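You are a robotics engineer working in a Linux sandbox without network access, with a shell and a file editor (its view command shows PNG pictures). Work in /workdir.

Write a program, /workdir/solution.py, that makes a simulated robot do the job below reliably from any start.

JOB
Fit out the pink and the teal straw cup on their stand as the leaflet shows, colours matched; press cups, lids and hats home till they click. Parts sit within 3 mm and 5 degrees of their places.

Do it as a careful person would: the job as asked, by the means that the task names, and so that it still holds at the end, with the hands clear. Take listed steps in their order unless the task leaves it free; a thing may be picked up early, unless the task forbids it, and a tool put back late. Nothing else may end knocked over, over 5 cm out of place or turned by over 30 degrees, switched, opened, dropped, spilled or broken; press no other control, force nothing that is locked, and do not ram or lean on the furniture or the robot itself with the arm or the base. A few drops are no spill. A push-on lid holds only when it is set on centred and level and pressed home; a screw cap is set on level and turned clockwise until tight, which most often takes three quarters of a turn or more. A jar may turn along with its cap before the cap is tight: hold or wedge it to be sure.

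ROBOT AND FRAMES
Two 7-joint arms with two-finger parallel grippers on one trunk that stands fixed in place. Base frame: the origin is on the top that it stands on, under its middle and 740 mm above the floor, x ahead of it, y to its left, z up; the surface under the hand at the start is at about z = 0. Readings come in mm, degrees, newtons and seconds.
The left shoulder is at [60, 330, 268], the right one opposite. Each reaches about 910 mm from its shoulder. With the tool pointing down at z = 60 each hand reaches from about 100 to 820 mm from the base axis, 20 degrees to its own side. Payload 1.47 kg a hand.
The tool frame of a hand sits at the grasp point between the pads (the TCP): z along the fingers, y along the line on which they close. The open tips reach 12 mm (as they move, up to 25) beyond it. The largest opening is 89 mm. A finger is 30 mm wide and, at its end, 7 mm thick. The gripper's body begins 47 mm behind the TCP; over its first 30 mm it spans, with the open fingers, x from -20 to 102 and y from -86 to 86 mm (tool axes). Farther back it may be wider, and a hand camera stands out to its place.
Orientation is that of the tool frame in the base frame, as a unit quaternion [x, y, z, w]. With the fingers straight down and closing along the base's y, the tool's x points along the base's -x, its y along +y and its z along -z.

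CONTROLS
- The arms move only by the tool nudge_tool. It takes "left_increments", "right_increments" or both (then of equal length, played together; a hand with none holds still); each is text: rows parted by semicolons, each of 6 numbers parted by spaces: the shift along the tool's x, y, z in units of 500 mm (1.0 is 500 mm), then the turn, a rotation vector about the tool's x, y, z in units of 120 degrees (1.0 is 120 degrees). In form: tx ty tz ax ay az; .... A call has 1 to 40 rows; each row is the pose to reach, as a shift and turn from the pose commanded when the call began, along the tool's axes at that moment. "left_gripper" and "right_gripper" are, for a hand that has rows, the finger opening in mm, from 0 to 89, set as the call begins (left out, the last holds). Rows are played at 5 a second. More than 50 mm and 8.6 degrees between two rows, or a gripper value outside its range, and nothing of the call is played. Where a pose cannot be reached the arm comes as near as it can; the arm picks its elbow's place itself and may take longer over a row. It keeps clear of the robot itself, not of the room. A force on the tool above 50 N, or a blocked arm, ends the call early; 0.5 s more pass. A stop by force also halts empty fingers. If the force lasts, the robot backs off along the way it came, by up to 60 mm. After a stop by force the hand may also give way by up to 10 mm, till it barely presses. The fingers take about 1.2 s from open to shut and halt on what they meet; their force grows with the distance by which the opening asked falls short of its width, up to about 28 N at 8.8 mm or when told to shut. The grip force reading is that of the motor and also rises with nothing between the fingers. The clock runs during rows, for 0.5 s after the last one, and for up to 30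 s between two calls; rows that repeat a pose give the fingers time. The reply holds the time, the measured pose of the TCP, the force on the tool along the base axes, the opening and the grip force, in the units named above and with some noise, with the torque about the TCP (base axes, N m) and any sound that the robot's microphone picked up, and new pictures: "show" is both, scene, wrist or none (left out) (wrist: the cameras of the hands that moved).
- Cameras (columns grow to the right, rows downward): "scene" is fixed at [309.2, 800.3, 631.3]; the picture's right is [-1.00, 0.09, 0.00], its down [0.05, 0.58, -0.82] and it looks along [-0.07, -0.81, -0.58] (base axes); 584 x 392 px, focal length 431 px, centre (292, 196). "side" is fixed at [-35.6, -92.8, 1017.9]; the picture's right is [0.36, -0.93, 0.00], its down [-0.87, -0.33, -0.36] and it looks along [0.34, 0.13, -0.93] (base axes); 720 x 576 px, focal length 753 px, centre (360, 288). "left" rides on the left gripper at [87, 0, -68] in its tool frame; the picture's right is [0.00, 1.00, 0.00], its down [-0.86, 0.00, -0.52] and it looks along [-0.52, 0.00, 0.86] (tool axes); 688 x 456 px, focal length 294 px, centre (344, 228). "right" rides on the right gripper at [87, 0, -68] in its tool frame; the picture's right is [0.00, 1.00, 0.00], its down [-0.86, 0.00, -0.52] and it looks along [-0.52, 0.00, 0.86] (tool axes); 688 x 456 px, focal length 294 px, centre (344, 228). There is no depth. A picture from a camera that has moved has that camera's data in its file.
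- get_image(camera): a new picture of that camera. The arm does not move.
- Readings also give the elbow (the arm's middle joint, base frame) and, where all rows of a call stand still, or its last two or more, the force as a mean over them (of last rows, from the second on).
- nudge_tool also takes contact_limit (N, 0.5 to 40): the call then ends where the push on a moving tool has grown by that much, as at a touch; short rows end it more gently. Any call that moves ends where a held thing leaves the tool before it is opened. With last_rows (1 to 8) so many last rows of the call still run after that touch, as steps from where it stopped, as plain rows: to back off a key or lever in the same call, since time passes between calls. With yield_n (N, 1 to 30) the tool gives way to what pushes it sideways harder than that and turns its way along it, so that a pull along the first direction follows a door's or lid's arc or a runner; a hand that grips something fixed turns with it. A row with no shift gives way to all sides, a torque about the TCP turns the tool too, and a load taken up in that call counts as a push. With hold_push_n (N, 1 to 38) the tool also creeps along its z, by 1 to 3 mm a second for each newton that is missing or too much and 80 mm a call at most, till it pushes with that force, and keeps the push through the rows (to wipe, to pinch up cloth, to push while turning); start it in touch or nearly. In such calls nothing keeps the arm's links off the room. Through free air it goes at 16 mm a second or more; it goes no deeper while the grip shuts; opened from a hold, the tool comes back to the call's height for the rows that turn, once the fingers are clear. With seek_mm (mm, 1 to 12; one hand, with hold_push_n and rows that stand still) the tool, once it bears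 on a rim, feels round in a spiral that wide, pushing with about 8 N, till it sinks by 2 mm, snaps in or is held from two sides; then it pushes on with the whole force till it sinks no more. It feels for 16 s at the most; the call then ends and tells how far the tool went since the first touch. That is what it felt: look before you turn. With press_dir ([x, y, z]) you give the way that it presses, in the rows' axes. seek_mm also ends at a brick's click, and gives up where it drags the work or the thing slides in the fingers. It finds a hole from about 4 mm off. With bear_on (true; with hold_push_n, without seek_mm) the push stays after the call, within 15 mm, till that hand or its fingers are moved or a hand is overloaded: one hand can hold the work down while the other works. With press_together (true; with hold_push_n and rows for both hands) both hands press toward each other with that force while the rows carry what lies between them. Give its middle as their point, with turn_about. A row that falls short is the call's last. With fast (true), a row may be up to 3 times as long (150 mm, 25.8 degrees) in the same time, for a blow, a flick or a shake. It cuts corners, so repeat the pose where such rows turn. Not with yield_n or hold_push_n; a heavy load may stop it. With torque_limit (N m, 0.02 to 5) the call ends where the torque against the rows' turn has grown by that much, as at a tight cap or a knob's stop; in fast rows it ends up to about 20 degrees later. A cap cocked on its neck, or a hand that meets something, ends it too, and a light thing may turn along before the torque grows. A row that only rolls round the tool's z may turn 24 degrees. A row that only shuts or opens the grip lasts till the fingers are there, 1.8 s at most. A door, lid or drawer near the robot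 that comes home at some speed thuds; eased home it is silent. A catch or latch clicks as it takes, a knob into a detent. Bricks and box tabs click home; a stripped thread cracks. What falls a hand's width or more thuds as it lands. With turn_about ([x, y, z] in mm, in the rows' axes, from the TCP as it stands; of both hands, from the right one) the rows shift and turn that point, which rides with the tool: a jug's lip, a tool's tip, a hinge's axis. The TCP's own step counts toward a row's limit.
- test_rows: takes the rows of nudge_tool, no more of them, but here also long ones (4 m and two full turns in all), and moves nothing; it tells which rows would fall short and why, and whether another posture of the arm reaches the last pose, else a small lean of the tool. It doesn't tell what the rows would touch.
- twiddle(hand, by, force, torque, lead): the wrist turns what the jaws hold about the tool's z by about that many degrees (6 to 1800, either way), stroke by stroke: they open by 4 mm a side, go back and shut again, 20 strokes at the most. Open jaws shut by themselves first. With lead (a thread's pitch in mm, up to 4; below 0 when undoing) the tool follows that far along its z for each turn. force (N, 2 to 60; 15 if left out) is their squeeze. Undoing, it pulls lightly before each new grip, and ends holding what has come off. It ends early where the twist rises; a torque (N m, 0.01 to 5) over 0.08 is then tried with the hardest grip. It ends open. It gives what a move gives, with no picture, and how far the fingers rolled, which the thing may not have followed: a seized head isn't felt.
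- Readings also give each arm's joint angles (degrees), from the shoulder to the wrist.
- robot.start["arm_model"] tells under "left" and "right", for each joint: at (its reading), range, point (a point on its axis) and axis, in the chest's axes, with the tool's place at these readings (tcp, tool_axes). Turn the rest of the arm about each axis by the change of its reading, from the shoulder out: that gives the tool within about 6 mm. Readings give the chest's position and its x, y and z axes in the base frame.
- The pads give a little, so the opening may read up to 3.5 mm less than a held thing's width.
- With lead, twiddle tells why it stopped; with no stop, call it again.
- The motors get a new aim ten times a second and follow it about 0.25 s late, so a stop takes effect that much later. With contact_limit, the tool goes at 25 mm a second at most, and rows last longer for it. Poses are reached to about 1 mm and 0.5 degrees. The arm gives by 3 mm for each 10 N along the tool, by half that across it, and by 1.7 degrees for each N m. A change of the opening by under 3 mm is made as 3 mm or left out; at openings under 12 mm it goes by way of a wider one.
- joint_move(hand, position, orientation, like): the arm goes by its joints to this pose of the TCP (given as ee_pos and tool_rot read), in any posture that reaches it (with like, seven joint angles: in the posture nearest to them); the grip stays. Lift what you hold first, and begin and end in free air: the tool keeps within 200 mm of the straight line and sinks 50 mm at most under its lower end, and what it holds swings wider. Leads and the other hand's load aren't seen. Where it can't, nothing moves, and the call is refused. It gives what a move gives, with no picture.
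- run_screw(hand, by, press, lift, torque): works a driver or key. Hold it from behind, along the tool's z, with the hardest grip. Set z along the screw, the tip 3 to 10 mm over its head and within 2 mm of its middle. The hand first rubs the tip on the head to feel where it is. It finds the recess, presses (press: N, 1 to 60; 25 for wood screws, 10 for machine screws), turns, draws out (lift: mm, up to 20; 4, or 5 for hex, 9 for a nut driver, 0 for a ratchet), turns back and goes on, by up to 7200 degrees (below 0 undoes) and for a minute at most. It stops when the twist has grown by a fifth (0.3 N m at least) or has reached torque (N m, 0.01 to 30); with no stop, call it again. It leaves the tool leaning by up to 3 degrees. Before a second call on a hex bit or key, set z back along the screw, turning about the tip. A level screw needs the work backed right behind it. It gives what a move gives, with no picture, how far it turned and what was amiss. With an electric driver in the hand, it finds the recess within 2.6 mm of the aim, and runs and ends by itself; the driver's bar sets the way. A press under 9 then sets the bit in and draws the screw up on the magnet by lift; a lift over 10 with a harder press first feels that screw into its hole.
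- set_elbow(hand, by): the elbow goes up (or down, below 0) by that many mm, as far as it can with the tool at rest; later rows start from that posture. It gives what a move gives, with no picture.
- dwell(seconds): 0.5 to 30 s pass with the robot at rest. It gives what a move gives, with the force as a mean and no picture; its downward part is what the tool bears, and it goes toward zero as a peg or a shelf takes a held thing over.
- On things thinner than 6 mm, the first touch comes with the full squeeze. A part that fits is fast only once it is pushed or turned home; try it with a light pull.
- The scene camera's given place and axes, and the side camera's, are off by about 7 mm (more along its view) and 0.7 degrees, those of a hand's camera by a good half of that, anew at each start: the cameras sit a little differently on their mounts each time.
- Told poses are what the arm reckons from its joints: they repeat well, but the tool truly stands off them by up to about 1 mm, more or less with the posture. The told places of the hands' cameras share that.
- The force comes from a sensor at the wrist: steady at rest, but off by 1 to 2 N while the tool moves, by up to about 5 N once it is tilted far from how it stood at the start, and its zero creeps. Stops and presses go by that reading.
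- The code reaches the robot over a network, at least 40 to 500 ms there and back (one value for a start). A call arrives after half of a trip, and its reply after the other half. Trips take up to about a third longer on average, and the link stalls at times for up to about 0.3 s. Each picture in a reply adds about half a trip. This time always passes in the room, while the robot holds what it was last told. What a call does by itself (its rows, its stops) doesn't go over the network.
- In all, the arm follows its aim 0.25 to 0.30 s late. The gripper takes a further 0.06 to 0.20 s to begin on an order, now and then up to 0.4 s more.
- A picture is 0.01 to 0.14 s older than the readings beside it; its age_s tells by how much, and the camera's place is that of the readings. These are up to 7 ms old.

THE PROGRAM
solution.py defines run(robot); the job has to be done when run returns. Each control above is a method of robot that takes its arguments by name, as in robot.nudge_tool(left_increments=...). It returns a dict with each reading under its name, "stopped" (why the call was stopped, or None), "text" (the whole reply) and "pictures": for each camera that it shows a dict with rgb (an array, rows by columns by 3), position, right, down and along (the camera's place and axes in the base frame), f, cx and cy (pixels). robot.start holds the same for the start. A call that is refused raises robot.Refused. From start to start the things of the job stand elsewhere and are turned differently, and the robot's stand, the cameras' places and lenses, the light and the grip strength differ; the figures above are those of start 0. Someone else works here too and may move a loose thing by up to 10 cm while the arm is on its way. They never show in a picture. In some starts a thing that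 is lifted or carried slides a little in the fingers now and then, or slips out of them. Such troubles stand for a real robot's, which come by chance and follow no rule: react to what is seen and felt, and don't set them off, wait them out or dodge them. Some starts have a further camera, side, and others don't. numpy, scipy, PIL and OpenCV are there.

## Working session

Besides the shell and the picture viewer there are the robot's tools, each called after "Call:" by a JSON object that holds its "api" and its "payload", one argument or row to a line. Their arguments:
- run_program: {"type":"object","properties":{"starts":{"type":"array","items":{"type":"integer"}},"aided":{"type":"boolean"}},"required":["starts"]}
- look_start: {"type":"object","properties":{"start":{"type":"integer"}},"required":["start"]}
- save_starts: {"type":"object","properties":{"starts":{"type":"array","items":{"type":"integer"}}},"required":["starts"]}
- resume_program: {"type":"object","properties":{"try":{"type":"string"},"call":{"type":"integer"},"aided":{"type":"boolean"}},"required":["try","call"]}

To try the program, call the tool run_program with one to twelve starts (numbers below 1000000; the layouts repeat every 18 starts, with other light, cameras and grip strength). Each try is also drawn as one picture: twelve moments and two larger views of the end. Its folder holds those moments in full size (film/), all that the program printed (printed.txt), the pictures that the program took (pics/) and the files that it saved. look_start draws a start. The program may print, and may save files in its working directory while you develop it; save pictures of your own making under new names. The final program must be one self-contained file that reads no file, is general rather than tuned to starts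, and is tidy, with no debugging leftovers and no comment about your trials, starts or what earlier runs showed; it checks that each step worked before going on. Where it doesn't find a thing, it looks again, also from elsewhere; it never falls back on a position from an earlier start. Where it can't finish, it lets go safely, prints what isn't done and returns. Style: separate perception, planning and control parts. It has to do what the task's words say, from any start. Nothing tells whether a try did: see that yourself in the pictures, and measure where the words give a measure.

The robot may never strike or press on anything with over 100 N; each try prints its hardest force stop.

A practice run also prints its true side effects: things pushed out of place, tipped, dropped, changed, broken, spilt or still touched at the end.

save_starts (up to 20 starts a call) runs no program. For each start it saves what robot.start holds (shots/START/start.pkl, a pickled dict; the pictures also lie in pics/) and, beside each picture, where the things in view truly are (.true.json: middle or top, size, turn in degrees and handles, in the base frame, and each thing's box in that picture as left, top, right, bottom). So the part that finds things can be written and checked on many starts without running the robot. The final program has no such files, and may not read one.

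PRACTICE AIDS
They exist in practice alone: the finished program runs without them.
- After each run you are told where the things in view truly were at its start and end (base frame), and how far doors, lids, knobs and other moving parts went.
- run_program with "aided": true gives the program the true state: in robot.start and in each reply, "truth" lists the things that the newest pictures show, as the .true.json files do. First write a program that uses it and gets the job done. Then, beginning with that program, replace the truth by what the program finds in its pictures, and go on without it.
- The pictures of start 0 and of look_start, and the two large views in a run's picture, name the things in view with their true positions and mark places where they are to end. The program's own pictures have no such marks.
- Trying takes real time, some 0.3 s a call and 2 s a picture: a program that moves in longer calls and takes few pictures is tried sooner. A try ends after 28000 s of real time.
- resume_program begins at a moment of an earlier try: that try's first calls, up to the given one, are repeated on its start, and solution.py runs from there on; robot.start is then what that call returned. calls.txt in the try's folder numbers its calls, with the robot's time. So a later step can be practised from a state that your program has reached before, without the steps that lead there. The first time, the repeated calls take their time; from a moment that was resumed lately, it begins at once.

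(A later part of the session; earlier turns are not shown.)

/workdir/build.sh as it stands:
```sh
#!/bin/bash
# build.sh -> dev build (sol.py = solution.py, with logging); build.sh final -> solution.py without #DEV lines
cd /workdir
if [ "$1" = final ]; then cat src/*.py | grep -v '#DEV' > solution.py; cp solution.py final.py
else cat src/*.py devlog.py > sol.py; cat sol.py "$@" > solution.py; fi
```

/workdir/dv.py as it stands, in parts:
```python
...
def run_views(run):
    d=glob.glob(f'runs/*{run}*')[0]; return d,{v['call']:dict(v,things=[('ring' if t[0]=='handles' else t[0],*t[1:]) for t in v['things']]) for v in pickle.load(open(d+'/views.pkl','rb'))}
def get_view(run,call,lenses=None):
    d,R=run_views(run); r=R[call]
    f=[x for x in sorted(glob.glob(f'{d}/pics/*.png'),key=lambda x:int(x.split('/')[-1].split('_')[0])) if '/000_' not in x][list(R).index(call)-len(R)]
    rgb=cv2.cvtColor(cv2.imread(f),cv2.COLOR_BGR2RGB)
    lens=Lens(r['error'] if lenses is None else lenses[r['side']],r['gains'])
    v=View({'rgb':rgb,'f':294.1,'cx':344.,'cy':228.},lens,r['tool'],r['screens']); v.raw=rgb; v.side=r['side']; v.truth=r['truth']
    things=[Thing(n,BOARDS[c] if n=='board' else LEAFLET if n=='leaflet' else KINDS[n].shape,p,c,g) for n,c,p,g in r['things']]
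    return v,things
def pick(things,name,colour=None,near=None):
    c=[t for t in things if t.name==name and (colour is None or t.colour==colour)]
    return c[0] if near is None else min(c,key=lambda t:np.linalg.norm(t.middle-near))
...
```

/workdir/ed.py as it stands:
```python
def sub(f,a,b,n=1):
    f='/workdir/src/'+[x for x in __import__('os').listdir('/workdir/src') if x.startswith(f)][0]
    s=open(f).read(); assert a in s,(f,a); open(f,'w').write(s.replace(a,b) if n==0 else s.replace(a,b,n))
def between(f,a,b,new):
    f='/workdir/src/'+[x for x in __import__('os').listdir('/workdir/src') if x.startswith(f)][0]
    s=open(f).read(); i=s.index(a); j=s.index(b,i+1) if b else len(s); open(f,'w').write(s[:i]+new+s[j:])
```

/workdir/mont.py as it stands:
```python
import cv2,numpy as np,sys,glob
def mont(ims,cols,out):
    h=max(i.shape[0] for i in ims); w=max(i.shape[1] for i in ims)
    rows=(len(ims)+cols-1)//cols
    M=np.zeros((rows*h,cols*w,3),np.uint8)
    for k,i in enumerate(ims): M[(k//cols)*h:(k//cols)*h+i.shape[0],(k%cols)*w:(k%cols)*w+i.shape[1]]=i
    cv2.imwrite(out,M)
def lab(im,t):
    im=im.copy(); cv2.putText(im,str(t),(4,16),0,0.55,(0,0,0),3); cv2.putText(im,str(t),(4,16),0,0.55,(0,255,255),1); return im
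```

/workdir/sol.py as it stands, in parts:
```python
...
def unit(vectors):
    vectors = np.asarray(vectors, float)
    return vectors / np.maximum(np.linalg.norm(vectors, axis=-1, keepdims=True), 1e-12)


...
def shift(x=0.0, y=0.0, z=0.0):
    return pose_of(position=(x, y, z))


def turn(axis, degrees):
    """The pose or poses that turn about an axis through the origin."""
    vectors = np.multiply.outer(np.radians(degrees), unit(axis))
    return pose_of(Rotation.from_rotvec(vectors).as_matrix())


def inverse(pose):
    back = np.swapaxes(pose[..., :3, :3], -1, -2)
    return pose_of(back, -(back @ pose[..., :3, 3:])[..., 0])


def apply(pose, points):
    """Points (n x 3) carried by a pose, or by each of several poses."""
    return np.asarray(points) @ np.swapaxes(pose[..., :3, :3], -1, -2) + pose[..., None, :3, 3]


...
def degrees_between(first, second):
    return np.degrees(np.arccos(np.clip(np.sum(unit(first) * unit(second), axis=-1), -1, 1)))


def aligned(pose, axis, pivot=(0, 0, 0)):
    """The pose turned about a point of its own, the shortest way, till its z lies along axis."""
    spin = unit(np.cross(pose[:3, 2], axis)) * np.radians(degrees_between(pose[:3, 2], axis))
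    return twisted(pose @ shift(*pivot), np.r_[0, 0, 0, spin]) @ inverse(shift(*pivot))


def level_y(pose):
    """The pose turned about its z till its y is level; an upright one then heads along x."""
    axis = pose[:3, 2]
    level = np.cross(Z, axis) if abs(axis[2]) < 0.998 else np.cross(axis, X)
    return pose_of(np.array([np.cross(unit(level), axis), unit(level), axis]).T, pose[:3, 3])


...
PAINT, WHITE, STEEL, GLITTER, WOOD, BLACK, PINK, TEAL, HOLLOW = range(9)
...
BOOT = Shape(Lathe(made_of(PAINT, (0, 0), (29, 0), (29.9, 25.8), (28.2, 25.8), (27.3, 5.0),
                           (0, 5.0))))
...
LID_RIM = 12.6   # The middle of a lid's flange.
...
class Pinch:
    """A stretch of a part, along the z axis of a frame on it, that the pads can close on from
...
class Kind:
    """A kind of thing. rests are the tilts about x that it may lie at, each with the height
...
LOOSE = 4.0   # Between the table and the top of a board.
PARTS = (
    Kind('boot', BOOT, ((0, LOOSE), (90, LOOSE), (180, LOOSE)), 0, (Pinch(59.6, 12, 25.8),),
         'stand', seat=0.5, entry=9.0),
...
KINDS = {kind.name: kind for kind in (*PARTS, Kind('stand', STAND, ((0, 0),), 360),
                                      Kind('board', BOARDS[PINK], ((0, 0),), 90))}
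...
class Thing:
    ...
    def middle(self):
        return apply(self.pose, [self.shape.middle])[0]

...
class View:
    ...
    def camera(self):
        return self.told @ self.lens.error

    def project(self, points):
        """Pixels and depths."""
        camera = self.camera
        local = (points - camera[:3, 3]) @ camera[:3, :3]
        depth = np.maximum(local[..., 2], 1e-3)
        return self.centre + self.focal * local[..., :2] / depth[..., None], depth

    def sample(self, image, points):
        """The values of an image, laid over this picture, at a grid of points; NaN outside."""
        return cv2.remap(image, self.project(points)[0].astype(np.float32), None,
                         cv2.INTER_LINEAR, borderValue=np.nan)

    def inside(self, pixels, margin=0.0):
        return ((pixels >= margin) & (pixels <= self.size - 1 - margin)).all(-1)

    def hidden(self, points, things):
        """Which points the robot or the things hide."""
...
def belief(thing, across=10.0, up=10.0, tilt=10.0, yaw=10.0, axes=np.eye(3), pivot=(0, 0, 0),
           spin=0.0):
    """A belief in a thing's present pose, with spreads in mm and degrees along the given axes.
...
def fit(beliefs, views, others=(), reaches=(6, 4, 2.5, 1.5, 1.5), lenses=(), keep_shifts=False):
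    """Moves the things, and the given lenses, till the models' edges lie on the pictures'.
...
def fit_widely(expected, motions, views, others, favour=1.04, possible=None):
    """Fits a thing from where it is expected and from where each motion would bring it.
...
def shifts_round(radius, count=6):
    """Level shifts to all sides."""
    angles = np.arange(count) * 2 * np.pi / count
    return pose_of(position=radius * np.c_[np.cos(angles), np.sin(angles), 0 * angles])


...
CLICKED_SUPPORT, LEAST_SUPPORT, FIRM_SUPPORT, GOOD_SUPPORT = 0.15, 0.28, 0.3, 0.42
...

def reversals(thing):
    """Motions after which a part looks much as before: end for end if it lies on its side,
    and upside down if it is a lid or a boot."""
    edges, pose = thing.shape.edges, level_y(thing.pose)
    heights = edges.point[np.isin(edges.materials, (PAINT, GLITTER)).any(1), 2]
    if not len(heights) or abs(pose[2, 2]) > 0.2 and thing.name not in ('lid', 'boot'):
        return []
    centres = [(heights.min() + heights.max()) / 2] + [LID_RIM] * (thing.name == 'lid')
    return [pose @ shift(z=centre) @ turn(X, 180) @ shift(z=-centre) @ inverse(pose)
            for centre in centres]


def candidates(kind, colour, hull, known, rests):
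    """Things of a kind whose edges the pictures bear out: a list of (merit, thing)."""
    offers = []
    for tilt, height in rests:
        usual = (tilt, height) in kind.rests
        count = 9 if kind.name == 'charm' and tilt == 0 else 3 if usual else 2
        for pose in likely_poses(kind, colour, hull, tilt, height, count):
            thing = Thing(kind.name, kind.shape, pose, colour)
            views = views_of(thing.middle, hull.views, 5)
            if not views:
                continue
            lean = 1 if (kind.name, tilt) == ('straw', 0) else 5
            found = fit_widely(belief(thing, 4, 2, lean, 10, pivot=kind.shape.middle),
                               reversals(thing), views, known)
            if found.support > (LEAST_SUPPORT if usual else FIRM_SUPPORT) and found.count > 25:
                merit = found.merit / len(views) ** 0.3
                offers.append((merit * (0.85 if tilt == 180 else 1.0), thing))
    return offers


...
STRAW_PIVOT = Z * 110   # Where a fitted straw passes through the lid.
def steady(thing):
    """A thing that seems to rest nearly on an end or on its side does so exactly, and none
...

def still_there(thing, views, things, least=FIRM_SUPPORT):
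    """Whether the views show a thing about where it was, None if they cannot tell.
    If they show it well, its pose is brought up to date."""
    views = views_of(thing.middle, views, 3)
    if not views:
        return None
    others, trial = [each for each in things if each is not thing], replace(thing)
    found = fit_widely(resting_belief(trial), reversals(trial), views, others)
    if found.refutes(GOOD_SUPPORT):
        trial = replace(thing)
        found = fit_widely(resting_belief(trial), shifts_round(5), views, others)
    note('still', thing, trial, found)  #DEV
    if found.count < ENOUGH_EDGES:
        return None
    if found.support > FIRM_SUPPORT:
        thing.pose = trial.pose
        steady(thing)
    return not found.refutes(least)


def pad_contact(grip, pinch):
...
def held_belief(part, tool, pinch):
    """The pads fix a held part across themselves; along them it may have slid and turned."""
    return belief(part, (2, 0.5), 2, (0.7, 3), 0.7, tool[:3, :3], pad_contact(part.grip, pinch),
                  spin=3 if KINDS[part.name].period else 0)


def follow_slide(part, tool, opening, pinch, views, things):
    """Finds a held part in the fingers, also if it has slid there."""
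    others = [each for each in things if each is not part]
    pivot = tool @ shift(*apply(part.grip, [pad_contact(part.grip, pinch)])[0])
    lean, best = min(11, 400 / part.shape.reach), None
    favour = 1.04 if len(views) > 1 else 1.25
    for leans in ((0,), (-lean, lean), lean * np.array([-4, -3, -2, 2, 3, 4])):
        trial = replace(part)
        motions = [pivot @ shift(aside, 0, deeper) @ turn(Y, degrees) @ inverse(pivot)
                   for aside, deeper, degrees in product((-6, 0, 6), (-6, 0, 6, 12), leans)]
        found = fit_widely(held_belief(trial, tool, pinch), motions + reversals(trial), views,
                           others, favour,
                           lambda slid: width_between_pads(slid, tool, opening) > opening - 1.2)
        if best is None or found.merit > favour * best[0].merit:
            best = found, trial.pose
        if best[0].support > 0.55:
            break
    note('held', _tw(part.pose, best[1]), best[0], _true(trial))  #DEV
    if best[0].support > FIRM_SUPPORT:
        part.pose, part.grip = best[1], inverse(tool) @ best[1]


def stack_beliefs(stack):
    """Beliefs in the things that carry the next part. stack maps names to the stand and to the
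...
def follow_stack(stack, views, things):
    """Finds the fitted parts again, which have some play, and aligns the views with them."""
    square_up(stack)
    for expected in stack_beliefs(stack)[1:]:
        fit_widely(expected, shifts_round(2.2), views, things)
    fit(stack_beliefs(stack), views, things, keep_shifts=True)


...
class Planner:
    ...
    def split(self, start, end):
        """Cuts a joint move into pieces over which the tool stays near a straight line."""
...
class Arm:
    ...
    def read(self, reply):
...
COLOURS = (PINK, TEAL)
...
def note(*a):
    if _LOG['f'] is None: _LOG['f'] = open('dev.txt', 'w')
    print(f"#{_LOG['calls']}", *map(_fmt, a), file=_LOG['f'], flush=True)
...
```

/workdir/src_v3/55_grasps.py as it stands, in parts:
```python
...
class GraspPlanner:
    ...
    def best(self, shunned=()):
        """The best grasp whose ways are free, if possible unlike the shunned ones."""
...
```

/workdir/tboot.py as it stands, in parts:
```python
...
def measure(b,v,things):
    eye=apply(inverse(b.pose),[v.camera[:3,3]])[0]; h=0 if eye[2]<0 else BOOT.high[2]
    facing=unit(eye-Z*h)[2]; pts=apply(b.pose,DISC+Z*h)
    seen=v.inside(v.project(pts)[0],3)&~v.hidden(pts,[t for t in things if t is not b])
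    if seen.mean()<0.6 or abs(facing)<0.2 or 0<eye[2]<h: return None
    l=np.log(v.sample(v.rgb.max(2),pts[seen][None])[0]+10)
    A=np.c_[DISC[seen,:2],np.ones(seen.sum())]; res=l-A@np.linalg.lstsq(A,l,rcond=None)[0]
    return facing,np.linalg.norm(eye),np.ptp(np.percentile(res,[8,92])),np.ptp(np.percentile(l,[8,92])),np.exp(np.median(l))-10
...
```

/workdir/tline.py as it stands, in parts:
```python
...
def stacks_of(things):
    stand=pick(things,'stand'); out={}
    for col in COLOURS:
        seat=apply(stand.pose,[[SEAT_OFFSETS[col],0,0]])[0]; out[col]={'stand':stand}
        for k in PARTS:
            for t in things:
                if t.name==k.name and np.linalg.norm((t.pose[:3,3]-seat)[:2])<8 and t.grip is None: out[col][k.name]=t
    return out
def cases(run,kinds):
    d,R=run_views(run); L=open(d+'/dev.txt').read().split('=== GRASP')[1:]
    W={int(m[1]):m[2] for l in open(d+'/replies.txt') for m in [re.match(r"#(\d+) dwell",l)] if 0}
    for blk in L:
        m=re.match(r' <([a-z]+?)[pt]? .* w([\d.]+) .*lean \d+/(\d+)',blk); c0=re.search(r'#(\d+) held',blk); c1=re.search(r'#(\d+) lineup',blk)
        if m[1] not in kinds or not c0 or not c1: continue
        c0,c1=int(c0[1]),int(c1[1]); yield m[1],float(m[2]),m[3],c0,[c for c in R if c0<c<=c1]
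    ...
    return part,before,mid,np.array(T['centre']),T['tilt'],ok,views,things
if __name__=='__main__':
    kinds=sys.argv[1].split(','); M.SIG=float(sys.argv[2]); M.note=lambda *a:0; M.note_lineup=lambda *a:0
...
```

```bash
cd /workdir && python3 - <<'EOF'
from ed import *
between('45','def reversals(thing):','def candidates','''def turned_over(thing, height):
    """The motion that turns a thing end for end about the point at this height on its axis."""
    pivot = level_y(thing.pose) @ shift(z=height)
    return pivot @ turn(X, 180) @ inverse(pivot)


def reversals(thing):
    """Motions after which a part looks much as before, yet differs in its edges: end for end
    if it lies on its side, and upside down if it is a lid."""
    edges, lying = thing.shape.edges, abs(thing.pose[2, 2]) < 0.2
    heights = edges.point[np.isin(edges.materials, (PAINT, GLITTER)).any(1), 2]
    if thing.name == 'boot' or not len(heights) or not (lying or thing.name == 'lid'):
        return []
    centres = [(heights.min() + heights.max()) / 2] + [LID_RIM] * (thing.name == 'lid')
    return [turned_over(thing, centre) for centre in centres]


''')
sub('47','''def still_there(thing, views, things, least=FIRM_SUPPORT):''','''def tell_ends(boot, views, others):
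    """A boot has the same outline from both ends, but only the closed end is evenly lit.
    Turns the model over if near views clearly show its other end."""
    disc = np.vstack([shifts_round(radius, 24)[:, :3, 3] for radius in (8, 15, 20, 24)])
    doubts = []
    for view in views:
        eye = apply(inverse(boot.pose), [view.camera[:3, 3]])[0] - BOOT.middle
        points = apply(boot.pose, disc + BOOT.middle * (1 + np.sign(eye[2])))
        seen = view.inside(view.project(points)[0], 3) & ~view.hidden(points, others)
        if seen.mean() > 0.6 and np.linalg.norm(eye) < 300 and abs(unit(eye)[2]) > 0.45:
            light = np.log(view.sample(view.rgb.max(2), points[None, seen])[0] + 10)
            plane = np.c_[disc[seen, :2], np.ones(seen.sum())]
            shades = light - plane @ np.linalg.lstsq(plane, light, rcond=None)[0]
            unevenness = np.ptp(np.percentile(shades, (8, 92)))
            doubts.append(0.2 - unevenness if eye[2] > 0 else unevenness - 0.36)
    if sum(doubts) > 0:
        note('boot turned over', boot, np.array(doubts))  #DEV
        boot.pose = turned_over(boot, BOOT.middle[2]) @ boot.pose


def still_there(thing, views, things, least=FIRM_SUPPORT):''')
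sub('47','''        thing.pose = trial.pose
        steady(thing)
''','''        thing.pose = trial.pose
        if thing.name == 'boot':
            tell_ends(thing, views, others)
        steady(thing)
''')
sub('47','''        part.pose, part.grip = best[1], inverse(tool) @ best[1]
''','''        part.pose = best[1]
        if part.name == 'boot':
            tell_ends(part, views, others)
        part.grip = inverse(tool) @ part.pose
''')
sub('20',"Kind('boot', BOOT, ((0, LOOSE), (90, LOOSE), (180, LOOSE)), 0, (Pinch(59.6, 12, 25.8),),","Kind('boot', BOOT, ((0, LOOSE), (90, LOOSE)), 0, (Pinch(59.6, 12, 25.8),),")
EOF
./build.sh; cat > tboot3.py <<'EOF'
from dv import *
import sys,re
L=[]
M.note=lambda *a:L.append(a)
n=0
for d in sorted(glob.glob('runs/0[23][0-9]_start*'))[int(sys.argv[1])::2]:
    run=d[5:]
    if run[:3] not in ('023','028','030','033'): continue
    _,R=run_views(run)
    for c in R:
        if c>330: break
        if not R[c]['truth']: continue
        try: v,things=get_view(run,c)
        except Exception: continue
        for b in [t for t in things if t.name=='boot']:
            if any(t.name=='cup' and np.linalg.norm((t.middle-b.middle)[:2])<20 for t in things): continue
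            tr=[x for x in R[c]['truth'] if 'boot' in x['name'] and np.linalg.norm(x['centre']-b.middle)<4]
            if not tr: continue
            z=b.pose[:3,2].copy(); tell_ends(b,[v],[t for t in things if t is not b]); n+=1
            if z@b.pose[:3,2]<0: print(run,c,'true tilt',tr[0]['tilt'],z.round(1),'->',b.pose[:3,2].round(1),L[-1][-1].round(2))
print(n)
EOF
(python3 tboot3.py 0 > o0.txt 2>&1 & python3 tboot3.py 1 > o1.txt 2>&1; wait); cat o0.txt o1.txt; cat tline.py | head -30
```

```text
028_start189 98 true tilt 0 [-0.   0.1 -1. ] -> [ 0.  -0.1  1. ] [0.09]
028_start189 101 true tilt 0 [ 0.   0.1 -1. ] -> [-0.  -0.1  1. ] [0.11]
028_start189 110 true tilt 0 [ 0.  0. -1.] -> [-0. -0.  1.] [0.22]
033_start361 57 true tilt 0 [-0.  0. -1.] -> [ 0. -0.  1.] [0.12]
033_start361 70 true tilt 90 [-1.  0.  0.] -> [ 1. -0. -0.] [0.13]
033_start361 82 true tilt 90 [-1. -0. -0.] -> [1. 0. 0.] [0.21]
033_start361 86 true tilt 90 [-1.  -0.1 -0. ] -> [1.  0.1 0. ] [0.12]
033_start361 98 true tilt 90 [-1. -0.  0.] -> [ 1.  0. -0.] [0.21]
033_start361 105 true tilt 90 [-1.  -0.1 -0. ] -> [1.  0.1 0. ] [0.13]
033_start361 118 true tilt 90 [-1. -0. -0.] -> [1. 0. 0.] [0.31]
033_start361 124 true tilt 90 [-1.  0. -0.] -> [ 1. -0.  0.] [0.15]
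033_start361 144 true tilt 90 [-1.  0. -0.] -> [ 1. -0.  0.] [0.13]
911
023_start126 140 true tilt 0 [-0.  0.  1.] -> [ 0. -0. -1.] [0.04]
033_start360 143 true tilt 0 [0. 0. 1.] -> [-0. -0. -1.] [0.08]
916
"""offline line-ups from the grip as seized"""
from dv import *
import sys,re
from rp import job_at
def stacks_of(things):
    stand=pick(things,'stand'); out={}
    for col in COLOURS:
        seat=apply(stand.pose,[[SEAT_OFFSETS[col],0,0]])[0]; out[col]={'stand':stand}
        for k in PARTS:
            for t in things:
                if t.name==k.name and np.linalg.norm((t.pose[:3,3]-seat)[:2])<8 and t.grip is None: out[col][k.name]=t
    return out
def cases(run,kinds):
    d,R=run_views(run); L=open(d+'/dev.txt').read().split('=== GRASP')[1:]
    W={int(m[1]):m[2] for l in open(d+'/replies.txt') for m in [re.match(r"#(\d+) dwell",l)] if 0}
    for blk in L:
        m=re.match(r' <([a-z]+?)[pt]? .* w([\d.]+) .*lean \d+/(\d+)',blk); c0=re.search(r'#(\d+) held',blk); c1=re.search(r'#(\d+) lineup',blk)
        if m[1] not in kinds or not c0 or not c1: continue
        c0,c1=int(c0[1]),int(c1[1]); yield m[1],float(m[2]),m[3],c0,[c for c in R if c0<c<=c1]
def run_case(run,name,w,c0,cs):
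    v0,t0=get_view(run,c0); grip=next(t for t in t0 if t.grip is not None).grip
    vs=[get_view(run,c) for c in cs]; things=vs[0][1]; views=[v for v,_ in vs]
    part=next(t for t in things if t.grip is not None); tool=views[0].tool; part.grip=grip; part.pose=before=tool@grip
    S=stacks_of(things); stand=pick(things,'stand')
    col=min(COLOURS,key=lambda col:np.linalg.norm(apply(stand.pose,[[SEAT_OFFSETS[col],0,0]])[0][:2]-part.pose[:2,3]))
    pinch=next((p for p in KINDS[name].pinches if abs(p.width-w)<.05),KINDS[name].pinches[0])
    mid=part.middle
    ok=see_together(part,tool,w,pinch,S[col],views,things)
    key={'handles':'ring'}.get(name,name); T=min([t for t in views[0].truth if t['name'].split()[-1]==key],key=lambda t:np.linalg.norm(t['centre']-part.middle))
    return part,before,mid,np.array(T['centre']),T['tilt'],ok,views,things
```

```bash
cd /workdir && cat > t2.py <<'EOF'
from tboot import *
for run,c in (('023_start126',140),('033_start360',143)):
    v,things=get_view(run,c)
    for b in [t for t in things if t.name=='boot']: print(run,b.middle.round(),measure(b,v,things),[t.name for t in things if t.grip is not None])
EOF
python3 t2.py; cat > tlid.py <<'EOF'
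from tline import *
M.note_lineup=lambda *a:0; M.note=lambda *a:0
for d in sorted(glob.glob('runs/0[23][38]_start*'))[int(sys.argv[1])::2]:
    run=d[5:]; _,R=run_views(run); out=[]
    for name,w,p,c0,cs in cases(run,['lid']):
        rs=[]
        for calls in ([c0],cs[:2]):
            vs=[get_view(run,c) for c in calls]; things=vs[0][1]; views=[v for v,_ in vs]
            part=next(t for t in things if t.grip is not None); tool=views[0].tool; me=[]
            for mo in [np.eye(4)]+reversals(part):
                t=replace(part,pose=mo@part.pose); b=held_belief(part,tool,KINDS['lid'].pinches[0])
                me.append(fit([replace(b,thing=t,pose=t.pose)],views,[x for x in things if x is not part],(6,4,2.5,1.5))[0].merit)
            rs.append(max(me[1:])/me[0])
        out.append('/'.join(f'{r:.2f}' for r in rs))
    print(run,*out,sep=' | ',end=' ;; ',flush=True)
EOF
(python3 tlid.py 0 > o0.txt 2>&1 & python3 tlid.py 1 > o1.txt 2>&1; wait); cat o0.txt o1.txt
```

```text
023_start126 [164.  53.  29.] None []
023_start126 [297.  75.  29.] (np.float64(0.9436511516304533), np.float64(227.03347215866663), np.float64(0.15717598546914985), np.float64(0.20140798568725593), np.float32(88.23619)) []
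033_start360 [299.  74.  29.] (np.float64(0.9394277322623745), np.float64(227.9849152813003), np.float64(0.13376816316591905), np.float64(0.20661802291870046), np.float32(90.910255)) []
033_start360 [164.  54.  29.] None []
023_start126 | 0.38/0.42 | 0.31/0.40 ;; 023_start131 | 0.52/0.52 | 0.44/0.38 ;; 023_start134 | 0.44/0.44 | 0.41/0.43 ;; 023_start139 | 0.54/0.42 | 0.55/0.48 ;; 023_start143 | 0.51/0.53 | 0.35/0.42 ;; 028_start183 ;; 028_start186 | 0.41/0.44 | 0.36/0.42 ;; 028_start190 | 0.40/0.46 | 0.39/0.51 ;; 028_start194 | 0.44/0.43 | 0.66/0.58 ;; 033_start360 | 0.47/0.48 | 0.81/0.59 ;; 033_start362 | 0.43/0.44 | 0.42/0.45 ;; 033_start366 | 0.42/0.48 | 0.34/0.45 ;; 033_start368 | 0.39/0.41 | 0.40/0.46 ;; 033_start373 | 0.51/0.39 | 0.38/0.45 ;; 023_start128 | 0.43/0.45 | 0.34/0.43 ;; 023_start133 | 0.44/0.44 | 0.75/0.60 ;; 023_start138 | 0.35/0.50 | 0.46/0.48 ;; 023_start141 | 0.47/0.47 | 0.58/0.59 ;; 028_start181 | 0.40/0.49 | 0.35/0.40 ;; 028_start184 | 0.41/0.47 | 0.52/0.48 ;; 028_start189 | 0.42/0.47 | 0.51/0.57 ;; 028_start191 | 0.41/0.47 | 0.46/0.53 ;; 028_start196 | 0.54/0.61 | 0.32/0.40 ;; 033_start361 ;; 033_start365 | 0.46/0.52 | 0.47/0.52 ;; 033_start367 | 0.42/0.49 | 0.37/0.45 ;; 033_start371 | 0.44/0.49 | 0.45/0.47 ;; 
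```

```bash
cd /workdir && python3 - <<'EOF'
from ed import *
between('47','def tell_ends(boot, views, others):','def still_there','''def tell_ends(boot, views, others):
    """A boot has the same outline from both ends, but seen aslant only the closed end is evenly
    lit. Turns the model over if near views clearly show its other end."""
    disc = np.vstack([shifts_round(radius, 24)[:, :3, 3] for radius in (8, 15, 20, 24)])
    doubt = 0.0
    for view in views:
        eye = apply(inverse(boot.pose), [view.camera[:3, 3]])[0] - BOOT.middle
        points = apply(boot.pose, disc + BOOT.middle * (1 + np.sign(eye[2])))
        seen = view.inside(view.project(points)[0], 3) & ~view.hidden(points, others)
        if seen.mean() < 0.6 or np.linalg.norm(eye) > 300:
            continue
        light = np.log(view.sample(view.rgb.max(2), points[None, seen])[0] + 10)
        plane = np.c_[disc[seen, :2], np.ones(seen.sum())]
        shades = light - plane @ np.linalg.lstsq(plane, light, rcond=None)[0]
        unevenness, slant = np.ptp(np.percentile(shades, (8, 92))), degrees_between(eye, Z)
        if 28 < slant < 62:
            doubt += 0.18 - unevenness
        elif slant > 118:
            doubt += unevenness - 0.36
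    if doubt > 0:
        note('boot turned over', boot, doubt)  #DEV
        boot.pose = turned_over(boot, BOOT.middle[2]) @ boot.pose


''')
EOF
./build.sh; sed -i 's/L\[-1\]\[-1\].round(2)/round(L[-1][-1],2)/' tboot3.py; (python3 tboot3.py 0 > o0.txt 2>&1 & python3 tboot3.py 1 > o1.txt 2>&1; wait); cat o0.txt o1.txt
```

```text
028_start189 98 true tilt 0 [-0.   0.1 -1. ] -> [ 0.  -0.1  1. ] 0.09
028_start189 101 true tilt 0 [ 0.   0.1 -1. ] -> [-0.  -0.1  1. ] 0.11
028_start189 110 true tilt 0 [ 0.  0. -1.] -> [-0. -0.  1.] 0.22
033_start361 70 true tilt 90 [-1.  0.  0.] -> [ 1. -0. -0.] 0.11
033_start361 82 true tilt 90 [-1. -0. -0.] -> [1. 0. 0.] 0.21
033_start361 86 true tilt 90 [-1.  -0.1 -0. ] -> [1.  0.1 0. ] 0.1
033_start361 98 true tilt 90 [-1. -0.  0.] -> [ 1.  0. -0.] 0.21
033_start361 105 true tilt 90 [-1.  -0.1 -0. ] -> [1.  0.1 0. ] 0.11
033_start361 118 true tilt 90 [-1. -0. -0.] -> [1. 0. 0.] 0.31
033_start361 124 true tilt 90 [-1.  0. -0.] -> [ 1. -0.  0.] 0.13
033_start361 144 true tilt 90 [-1.  0. -0.] -> [ 1. -0.  0.] 0.11
911
916
```

```bash
cd /workdir && cat > tlean.py <<'EOF'
from tline import *
M.note_lineup=lambda *a:0; M.note=lambda *a:0
def lean_cases():
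    for d in sorted(glob.glob('runs/0[23][038]_start*')):
        run=d[5:]; _,R=run_views(run)
        for m in re.finditer(r'#(\d+) lean (\S+) (\S+) true \[(.*?)\] t(\d+) \S+ true \[(.*?)\]',open(d+'/dev.txt').read()):
            c=int(m[1]); cs=[k for k in R if c-4<=k<=c]
            h,l=(np.array(x.split(','),float) for x in (m[4],m[6]))
            yield run,cs,np.array([float(m[2]),float(m[3])]),(h-l)[:2],h
def load(run,cs,h):
    vs=[get_view(run,c) for c in cs]; things=vs[0][1]; views=[v for v,_ in vs]
    S=stacks_of(things); col=min(COLOURS,key=lambda c:np.linalg.norm((S[c]['lid'].middle-h)[:2]))
    S[col]['hat']=pick(things,'hat',col); S[col]['hat'].grip=None
    return S[col],views,things,col
def find_lean(stack,views,things,col,tilt=2.0):
    straw,hat=stack['straw'],stack['hat']
    follow_stack(stack,views,things)
    straw.pose=aligned(straw.pose,Z,STRAW_PIVOT); hat.pose=straw.pose@shift(z=KINDS['hat'].seat-KINDS['straw'].seat)
    pivot=straw.pose@shift(*STRAW_PIVOT)
    b=replace(belief(straw,0.6,0.3,tilt,0.1,pivot=STRAW_PIVOT),riders=[hat])
    leans=[pivot@turn(Z,a)@turn(X,2.5)@turn(Z,-a)@inverse(pivot) for a in range(0,360,60)]
    fit_widely(b,leans,views,things)
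    f=fit(stack_beliefs(stack)[:2]+[b],views,things,(3,2,1.5))
    return (hat.middle-stack['lid'].middle)[:2],f
if __name__=='__main__':
  E=[]
  for run,cs,old,true,h in list(lean_cases())[int(sys.argv[1])::2]:
    st,views,things,col=load(run,cs,h)
    new,f=find_lean(st,views,things,col)
    e=np.linalg.norm(old-true),np.linalg.norm(new-true); E.append(e)
    if max(e)>1.5: print(run,cs,'true',true,'old',old,'new',new.round(1),[round(x.support,2) for x in f],[(v.camera[:3,3]-h).round() for v in views],flush=True)
  E=np.array(E); print(len(E),np.sqrt((E**2).mean(0)).round(2),E.max(0).round(1))
EOF
(python3 tlean.py 0 > o0.txt 2>&1 & python3 tlean.py 1 > o1.txt 2>&1; wait); cat o0.txt o1.txt | sed 's/array//g'
```

```text
023_start126 [543, 545] true [-2.  0.] old [-2.8  0.7] new [-3.1  1. ] [np.float64(0.75), np.float64(0.54), np.float64(0.53)] [([ 58., -26., 132.]), ([ 62., 218.,  91.])]
023_start126 [568] true [0. 0.] old [-4.2  0.8] new [-3.8  0.7] [np.float64(0.83), np.float64(0.48), np.float64(0.46)] [([ 87., -17., 133.])]
023_start131 [618, 620] true [2. 1.] old [2. 3.] new [2.  3.1] [np.float64(0.59), np.float64(0.54), np.float64(0.53)] [([-33., -55., 134.]), ([-111.,  198.,   92.])]
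023_start131 [644] true [1. 0.] old [-2.3 -3.3] new [-1.4 -2.3] [np.float64(0.71), np.float64(0.43), np.float64(0.44)] [([ 59.,  63., 135.])]
023_start131 [709] true [0. 0.] old [-3.9  2.7] new [-2.   1.4] [np.float64(0.66), np.float64(0.39), np.float64(0.33)] [([ 71., -50., 135.])]
Traceback (most recent call last):
  File "/workdir/tlean.py", line 28, in <module>
    st,views,things,col=load(run,cs,h)
                        ~~~~^^^^^^^^^^
  File "/workdir/tlean.py", line 11, in load
    vs=[get_view(run,c) for c in cs]; things=vs[0][1]; views=[v for v,_ in vs]
                                             ~~^^^
IndexError: list index out of range
023_start126 [558] true [-1.  0.] old [-1.7 -4.2] new [-1.8 -3.2] [np.float64(0.62), np.float64(0.48), np.float64(0.46)] [([ 41.,  79., 133.])]
023_start131 [634] true [0. 0.] old [ 1.4 -1.8] new [ 1.4 -1.8] [np.float64(0.76), np.float64(0.51), np.float64(0.46)] [([-58.,  65., 136.])]
023_start131 [719] true [1. 0.] old [-1.3 -1.7] new [-1.4 -1.9] [np.float64(0.61), np.float64(0.37), np.float64(0.45)] [([ 66.,  57., 135.])]
023_start139 [602] true [-2.  0.] old [-3.4  1.8] new [-3.9  2.4] [np.float64(0.65), np.float64(0.44), np.float64(0.52)] [([ 49., -71., 126.])]
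023_start139 [680] true [1. 0.] old [-1.  -4.8] new [-0.1 -2.6] [np.float64(0.65), np.float64(0.53), np.float64(0.38)] [([ 18.,  84., 126.])]
028_start189 [606, 608] true [-2.  1.] old [-2.1  2.4] new [-2.   2.6] [np.float64(0.72), np.float64(0.57), np.float64(0.51)] [([ 29., -52., 128.]), ([118., 200.,  96.])]
028_start196 [707, 709] true [0. 0.] old [-2.5 -0. ] new [-2.9 -0.1] [np.float64(0.61), np.float64(0.36), np.float64(0.4)] [([ 89.,  11., 135.]), ([  62., -223.,   99.])]
Traceback (most recent call last):
  File "/workdir/tlean.py", line 28, in <module>
    st,views,things,col=load(run,cs,h)
                        ~~~~^^^^^^^^^^
  File "/workdir/tlean.py", line 11, in load
    vs=[get_view(run,c) for c in cs]; things=vs[0][1]; views=[v for v,_ in vs]
                                             ~~^^^
IndexError: list index out of range
```

```bash
cd /workdir; ls; wc -l src/*; grep -n "def " src/80_job.py src/47_tracking.py
```

```text
a.txt
b.txt
ba.py
base.py
bl.py
bl2.py
boot0.pkl
boot1.pkl
bound.pkl
build.sh
dev.txt
dev_close.py
dev_collect.py
devlog.py
dims.py
drops.py
dv.py
e1.py
e2.py
ed.py
fake.py
felts.py
final.py
flips.py
geo0.py
mkres.py
mont.py
moves.py
o0.txt
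o1.txt
ov.py
pics
pr.py
rect.py
refus.py
rp.py
runs
shots
slides.py
sol.py
sol_old.py
solution.py
src
src_v1
src_v2
src_v3
src_v4
src_v5
src_v6
src_v7
src_v8
start0
t.py
t1.py
t183.py
t184.py
t196.py
t2.py
t205.py
t211.py
t361.py
t_kin.py
tboot.py
tboot2.py
tboot3.py
tcup.py
tdet.py
tdrop.py
tflip.py
tflip2.py
tflip3.py
tfoot.py
tfoot2.py
tlean.py
tlid.py
tline.py
tn2.py
tn3.py
tn4.py
tn5.py
tnear.py
tplan.py
tr.py
tsurvey.py
twall.py
twall2.py
twatch.py
v
x1.py
x2.py
x3.py
x4.py
xa.py
xdrop.py
xfoot.py
xp.py
xres.py
    18 src/00_head.py
   269 src/10_geometry.py
   132 src/20_parts.py
   152 src/25_robot.py
    56 src/30_world.py
   332 src/40_perception.py
   381 src/45_search.py
   193 src/47_tracking.py
   274 src/50_planning.py
   330 src/55_grasps.py
   154 src/60_control.py
   224 src/70_work.py
   485 src/80_job.py
  3000 total
src/80_job.py:28:    def __init__(self, robot):
src/80_job.py:36:    def helper_of(self, worker):
src/80_job.py:39:    def workers_near(self, point):
src/80_job.py:44:    def holder(self):
src/80_job.py:47:    def loose(self):
src/80_job.py:55:    def tour(self, near=None):
src/80_job.py:73:    def survey(self):
src/80_job.py:106:    def missing(self):
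src/80_job.py:115:    def search(self, views):
src/80_job.py:128:    def review(self, near=None):
src/80_job.py:140:    def follow_stand(self, views):
src/80_job.py:149:    def lacks(self, kind, colour):
src/80_job.py:152:    def inspect(self, kind, colour):
src/80_job.py:167:    def look_in_place(self, kind, colour):
src/80_job.py:184:    def recover(self, kind, colour):
src/80_job.py:196:    def part_for(self, kind, colour):
src/80_job.py:204:    def plan_take(self, part, kind, colour, shunned):
src/80_job.py:229:    def make_room(self, part):
src/80_job.py:244:    def take(self, kind, colour, shunned):
src/80_job.py:277:    def check_round(self, part, views):
src/80_job.py:285:    def put_down(self, worker):
src/80_job.py:302:    def deliver(self, worker, kind, colour):
src/80_job.py:331:    def post_watch(self, worker, kind, colour):
src/80_job.py:346:    def line_up(self, watchers, kind, colour):
src/80_job.py:365:    def check_fitted(self, part, colour, views):
src/80_job.py:378:    def press_home(self, kind, colour, force, turns=range(0, 360, 15)):
src/80_job.py:393:    def make_click(self, kind, colour):
src/80_job.py:402:    def straighten(self, colour):
src/80_job.py:423:    def step(self, kind, colour):
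src/80_job.py:450:    def notice_slip(self):
src/80_job.py:457:    def clear_away(self):
src/80_job.py:468:    def work(self):
src/80_job.py:482:def run(robot):
src/47_tracking.py:10:def steady(thing):
src/47_tracking.py:22:def resting_belief(thing):
src/47_tracking.py:31:def tell_ends(boot, views, others):
src/47_tracking.py:55:def still_there(thing, views, things, least=FIRM_SUPPORT):
src/47_tracking.py:77:def pad_contact(grip, pinch):
src/47_tracking.py:83:def width_between_pads(part, tool, opening):
src/47_tracking.py:91:def held_belief(part, tool, pinch):
src/47_tracking.py:97:def follow_slide(part, tool, opening, pinch, views, things):
src/47_tracking.py:122:def stack_beliefs(stack):
src/47_tracking.py:136:def follow_stack(stack, views, things):
src/47_tracking.py:144:def see_together(part, tool, opening, pinch, stack, views, things):
src/47_tracking.py:155:def find_fitted(part, views, things):
src/47_tracking.py:164:def find_fallen_in(part, views, things):
src/47_tracking.py:173:def sits_right(part, place):
src/47_tracking.py:180:def square_up(stack):
```

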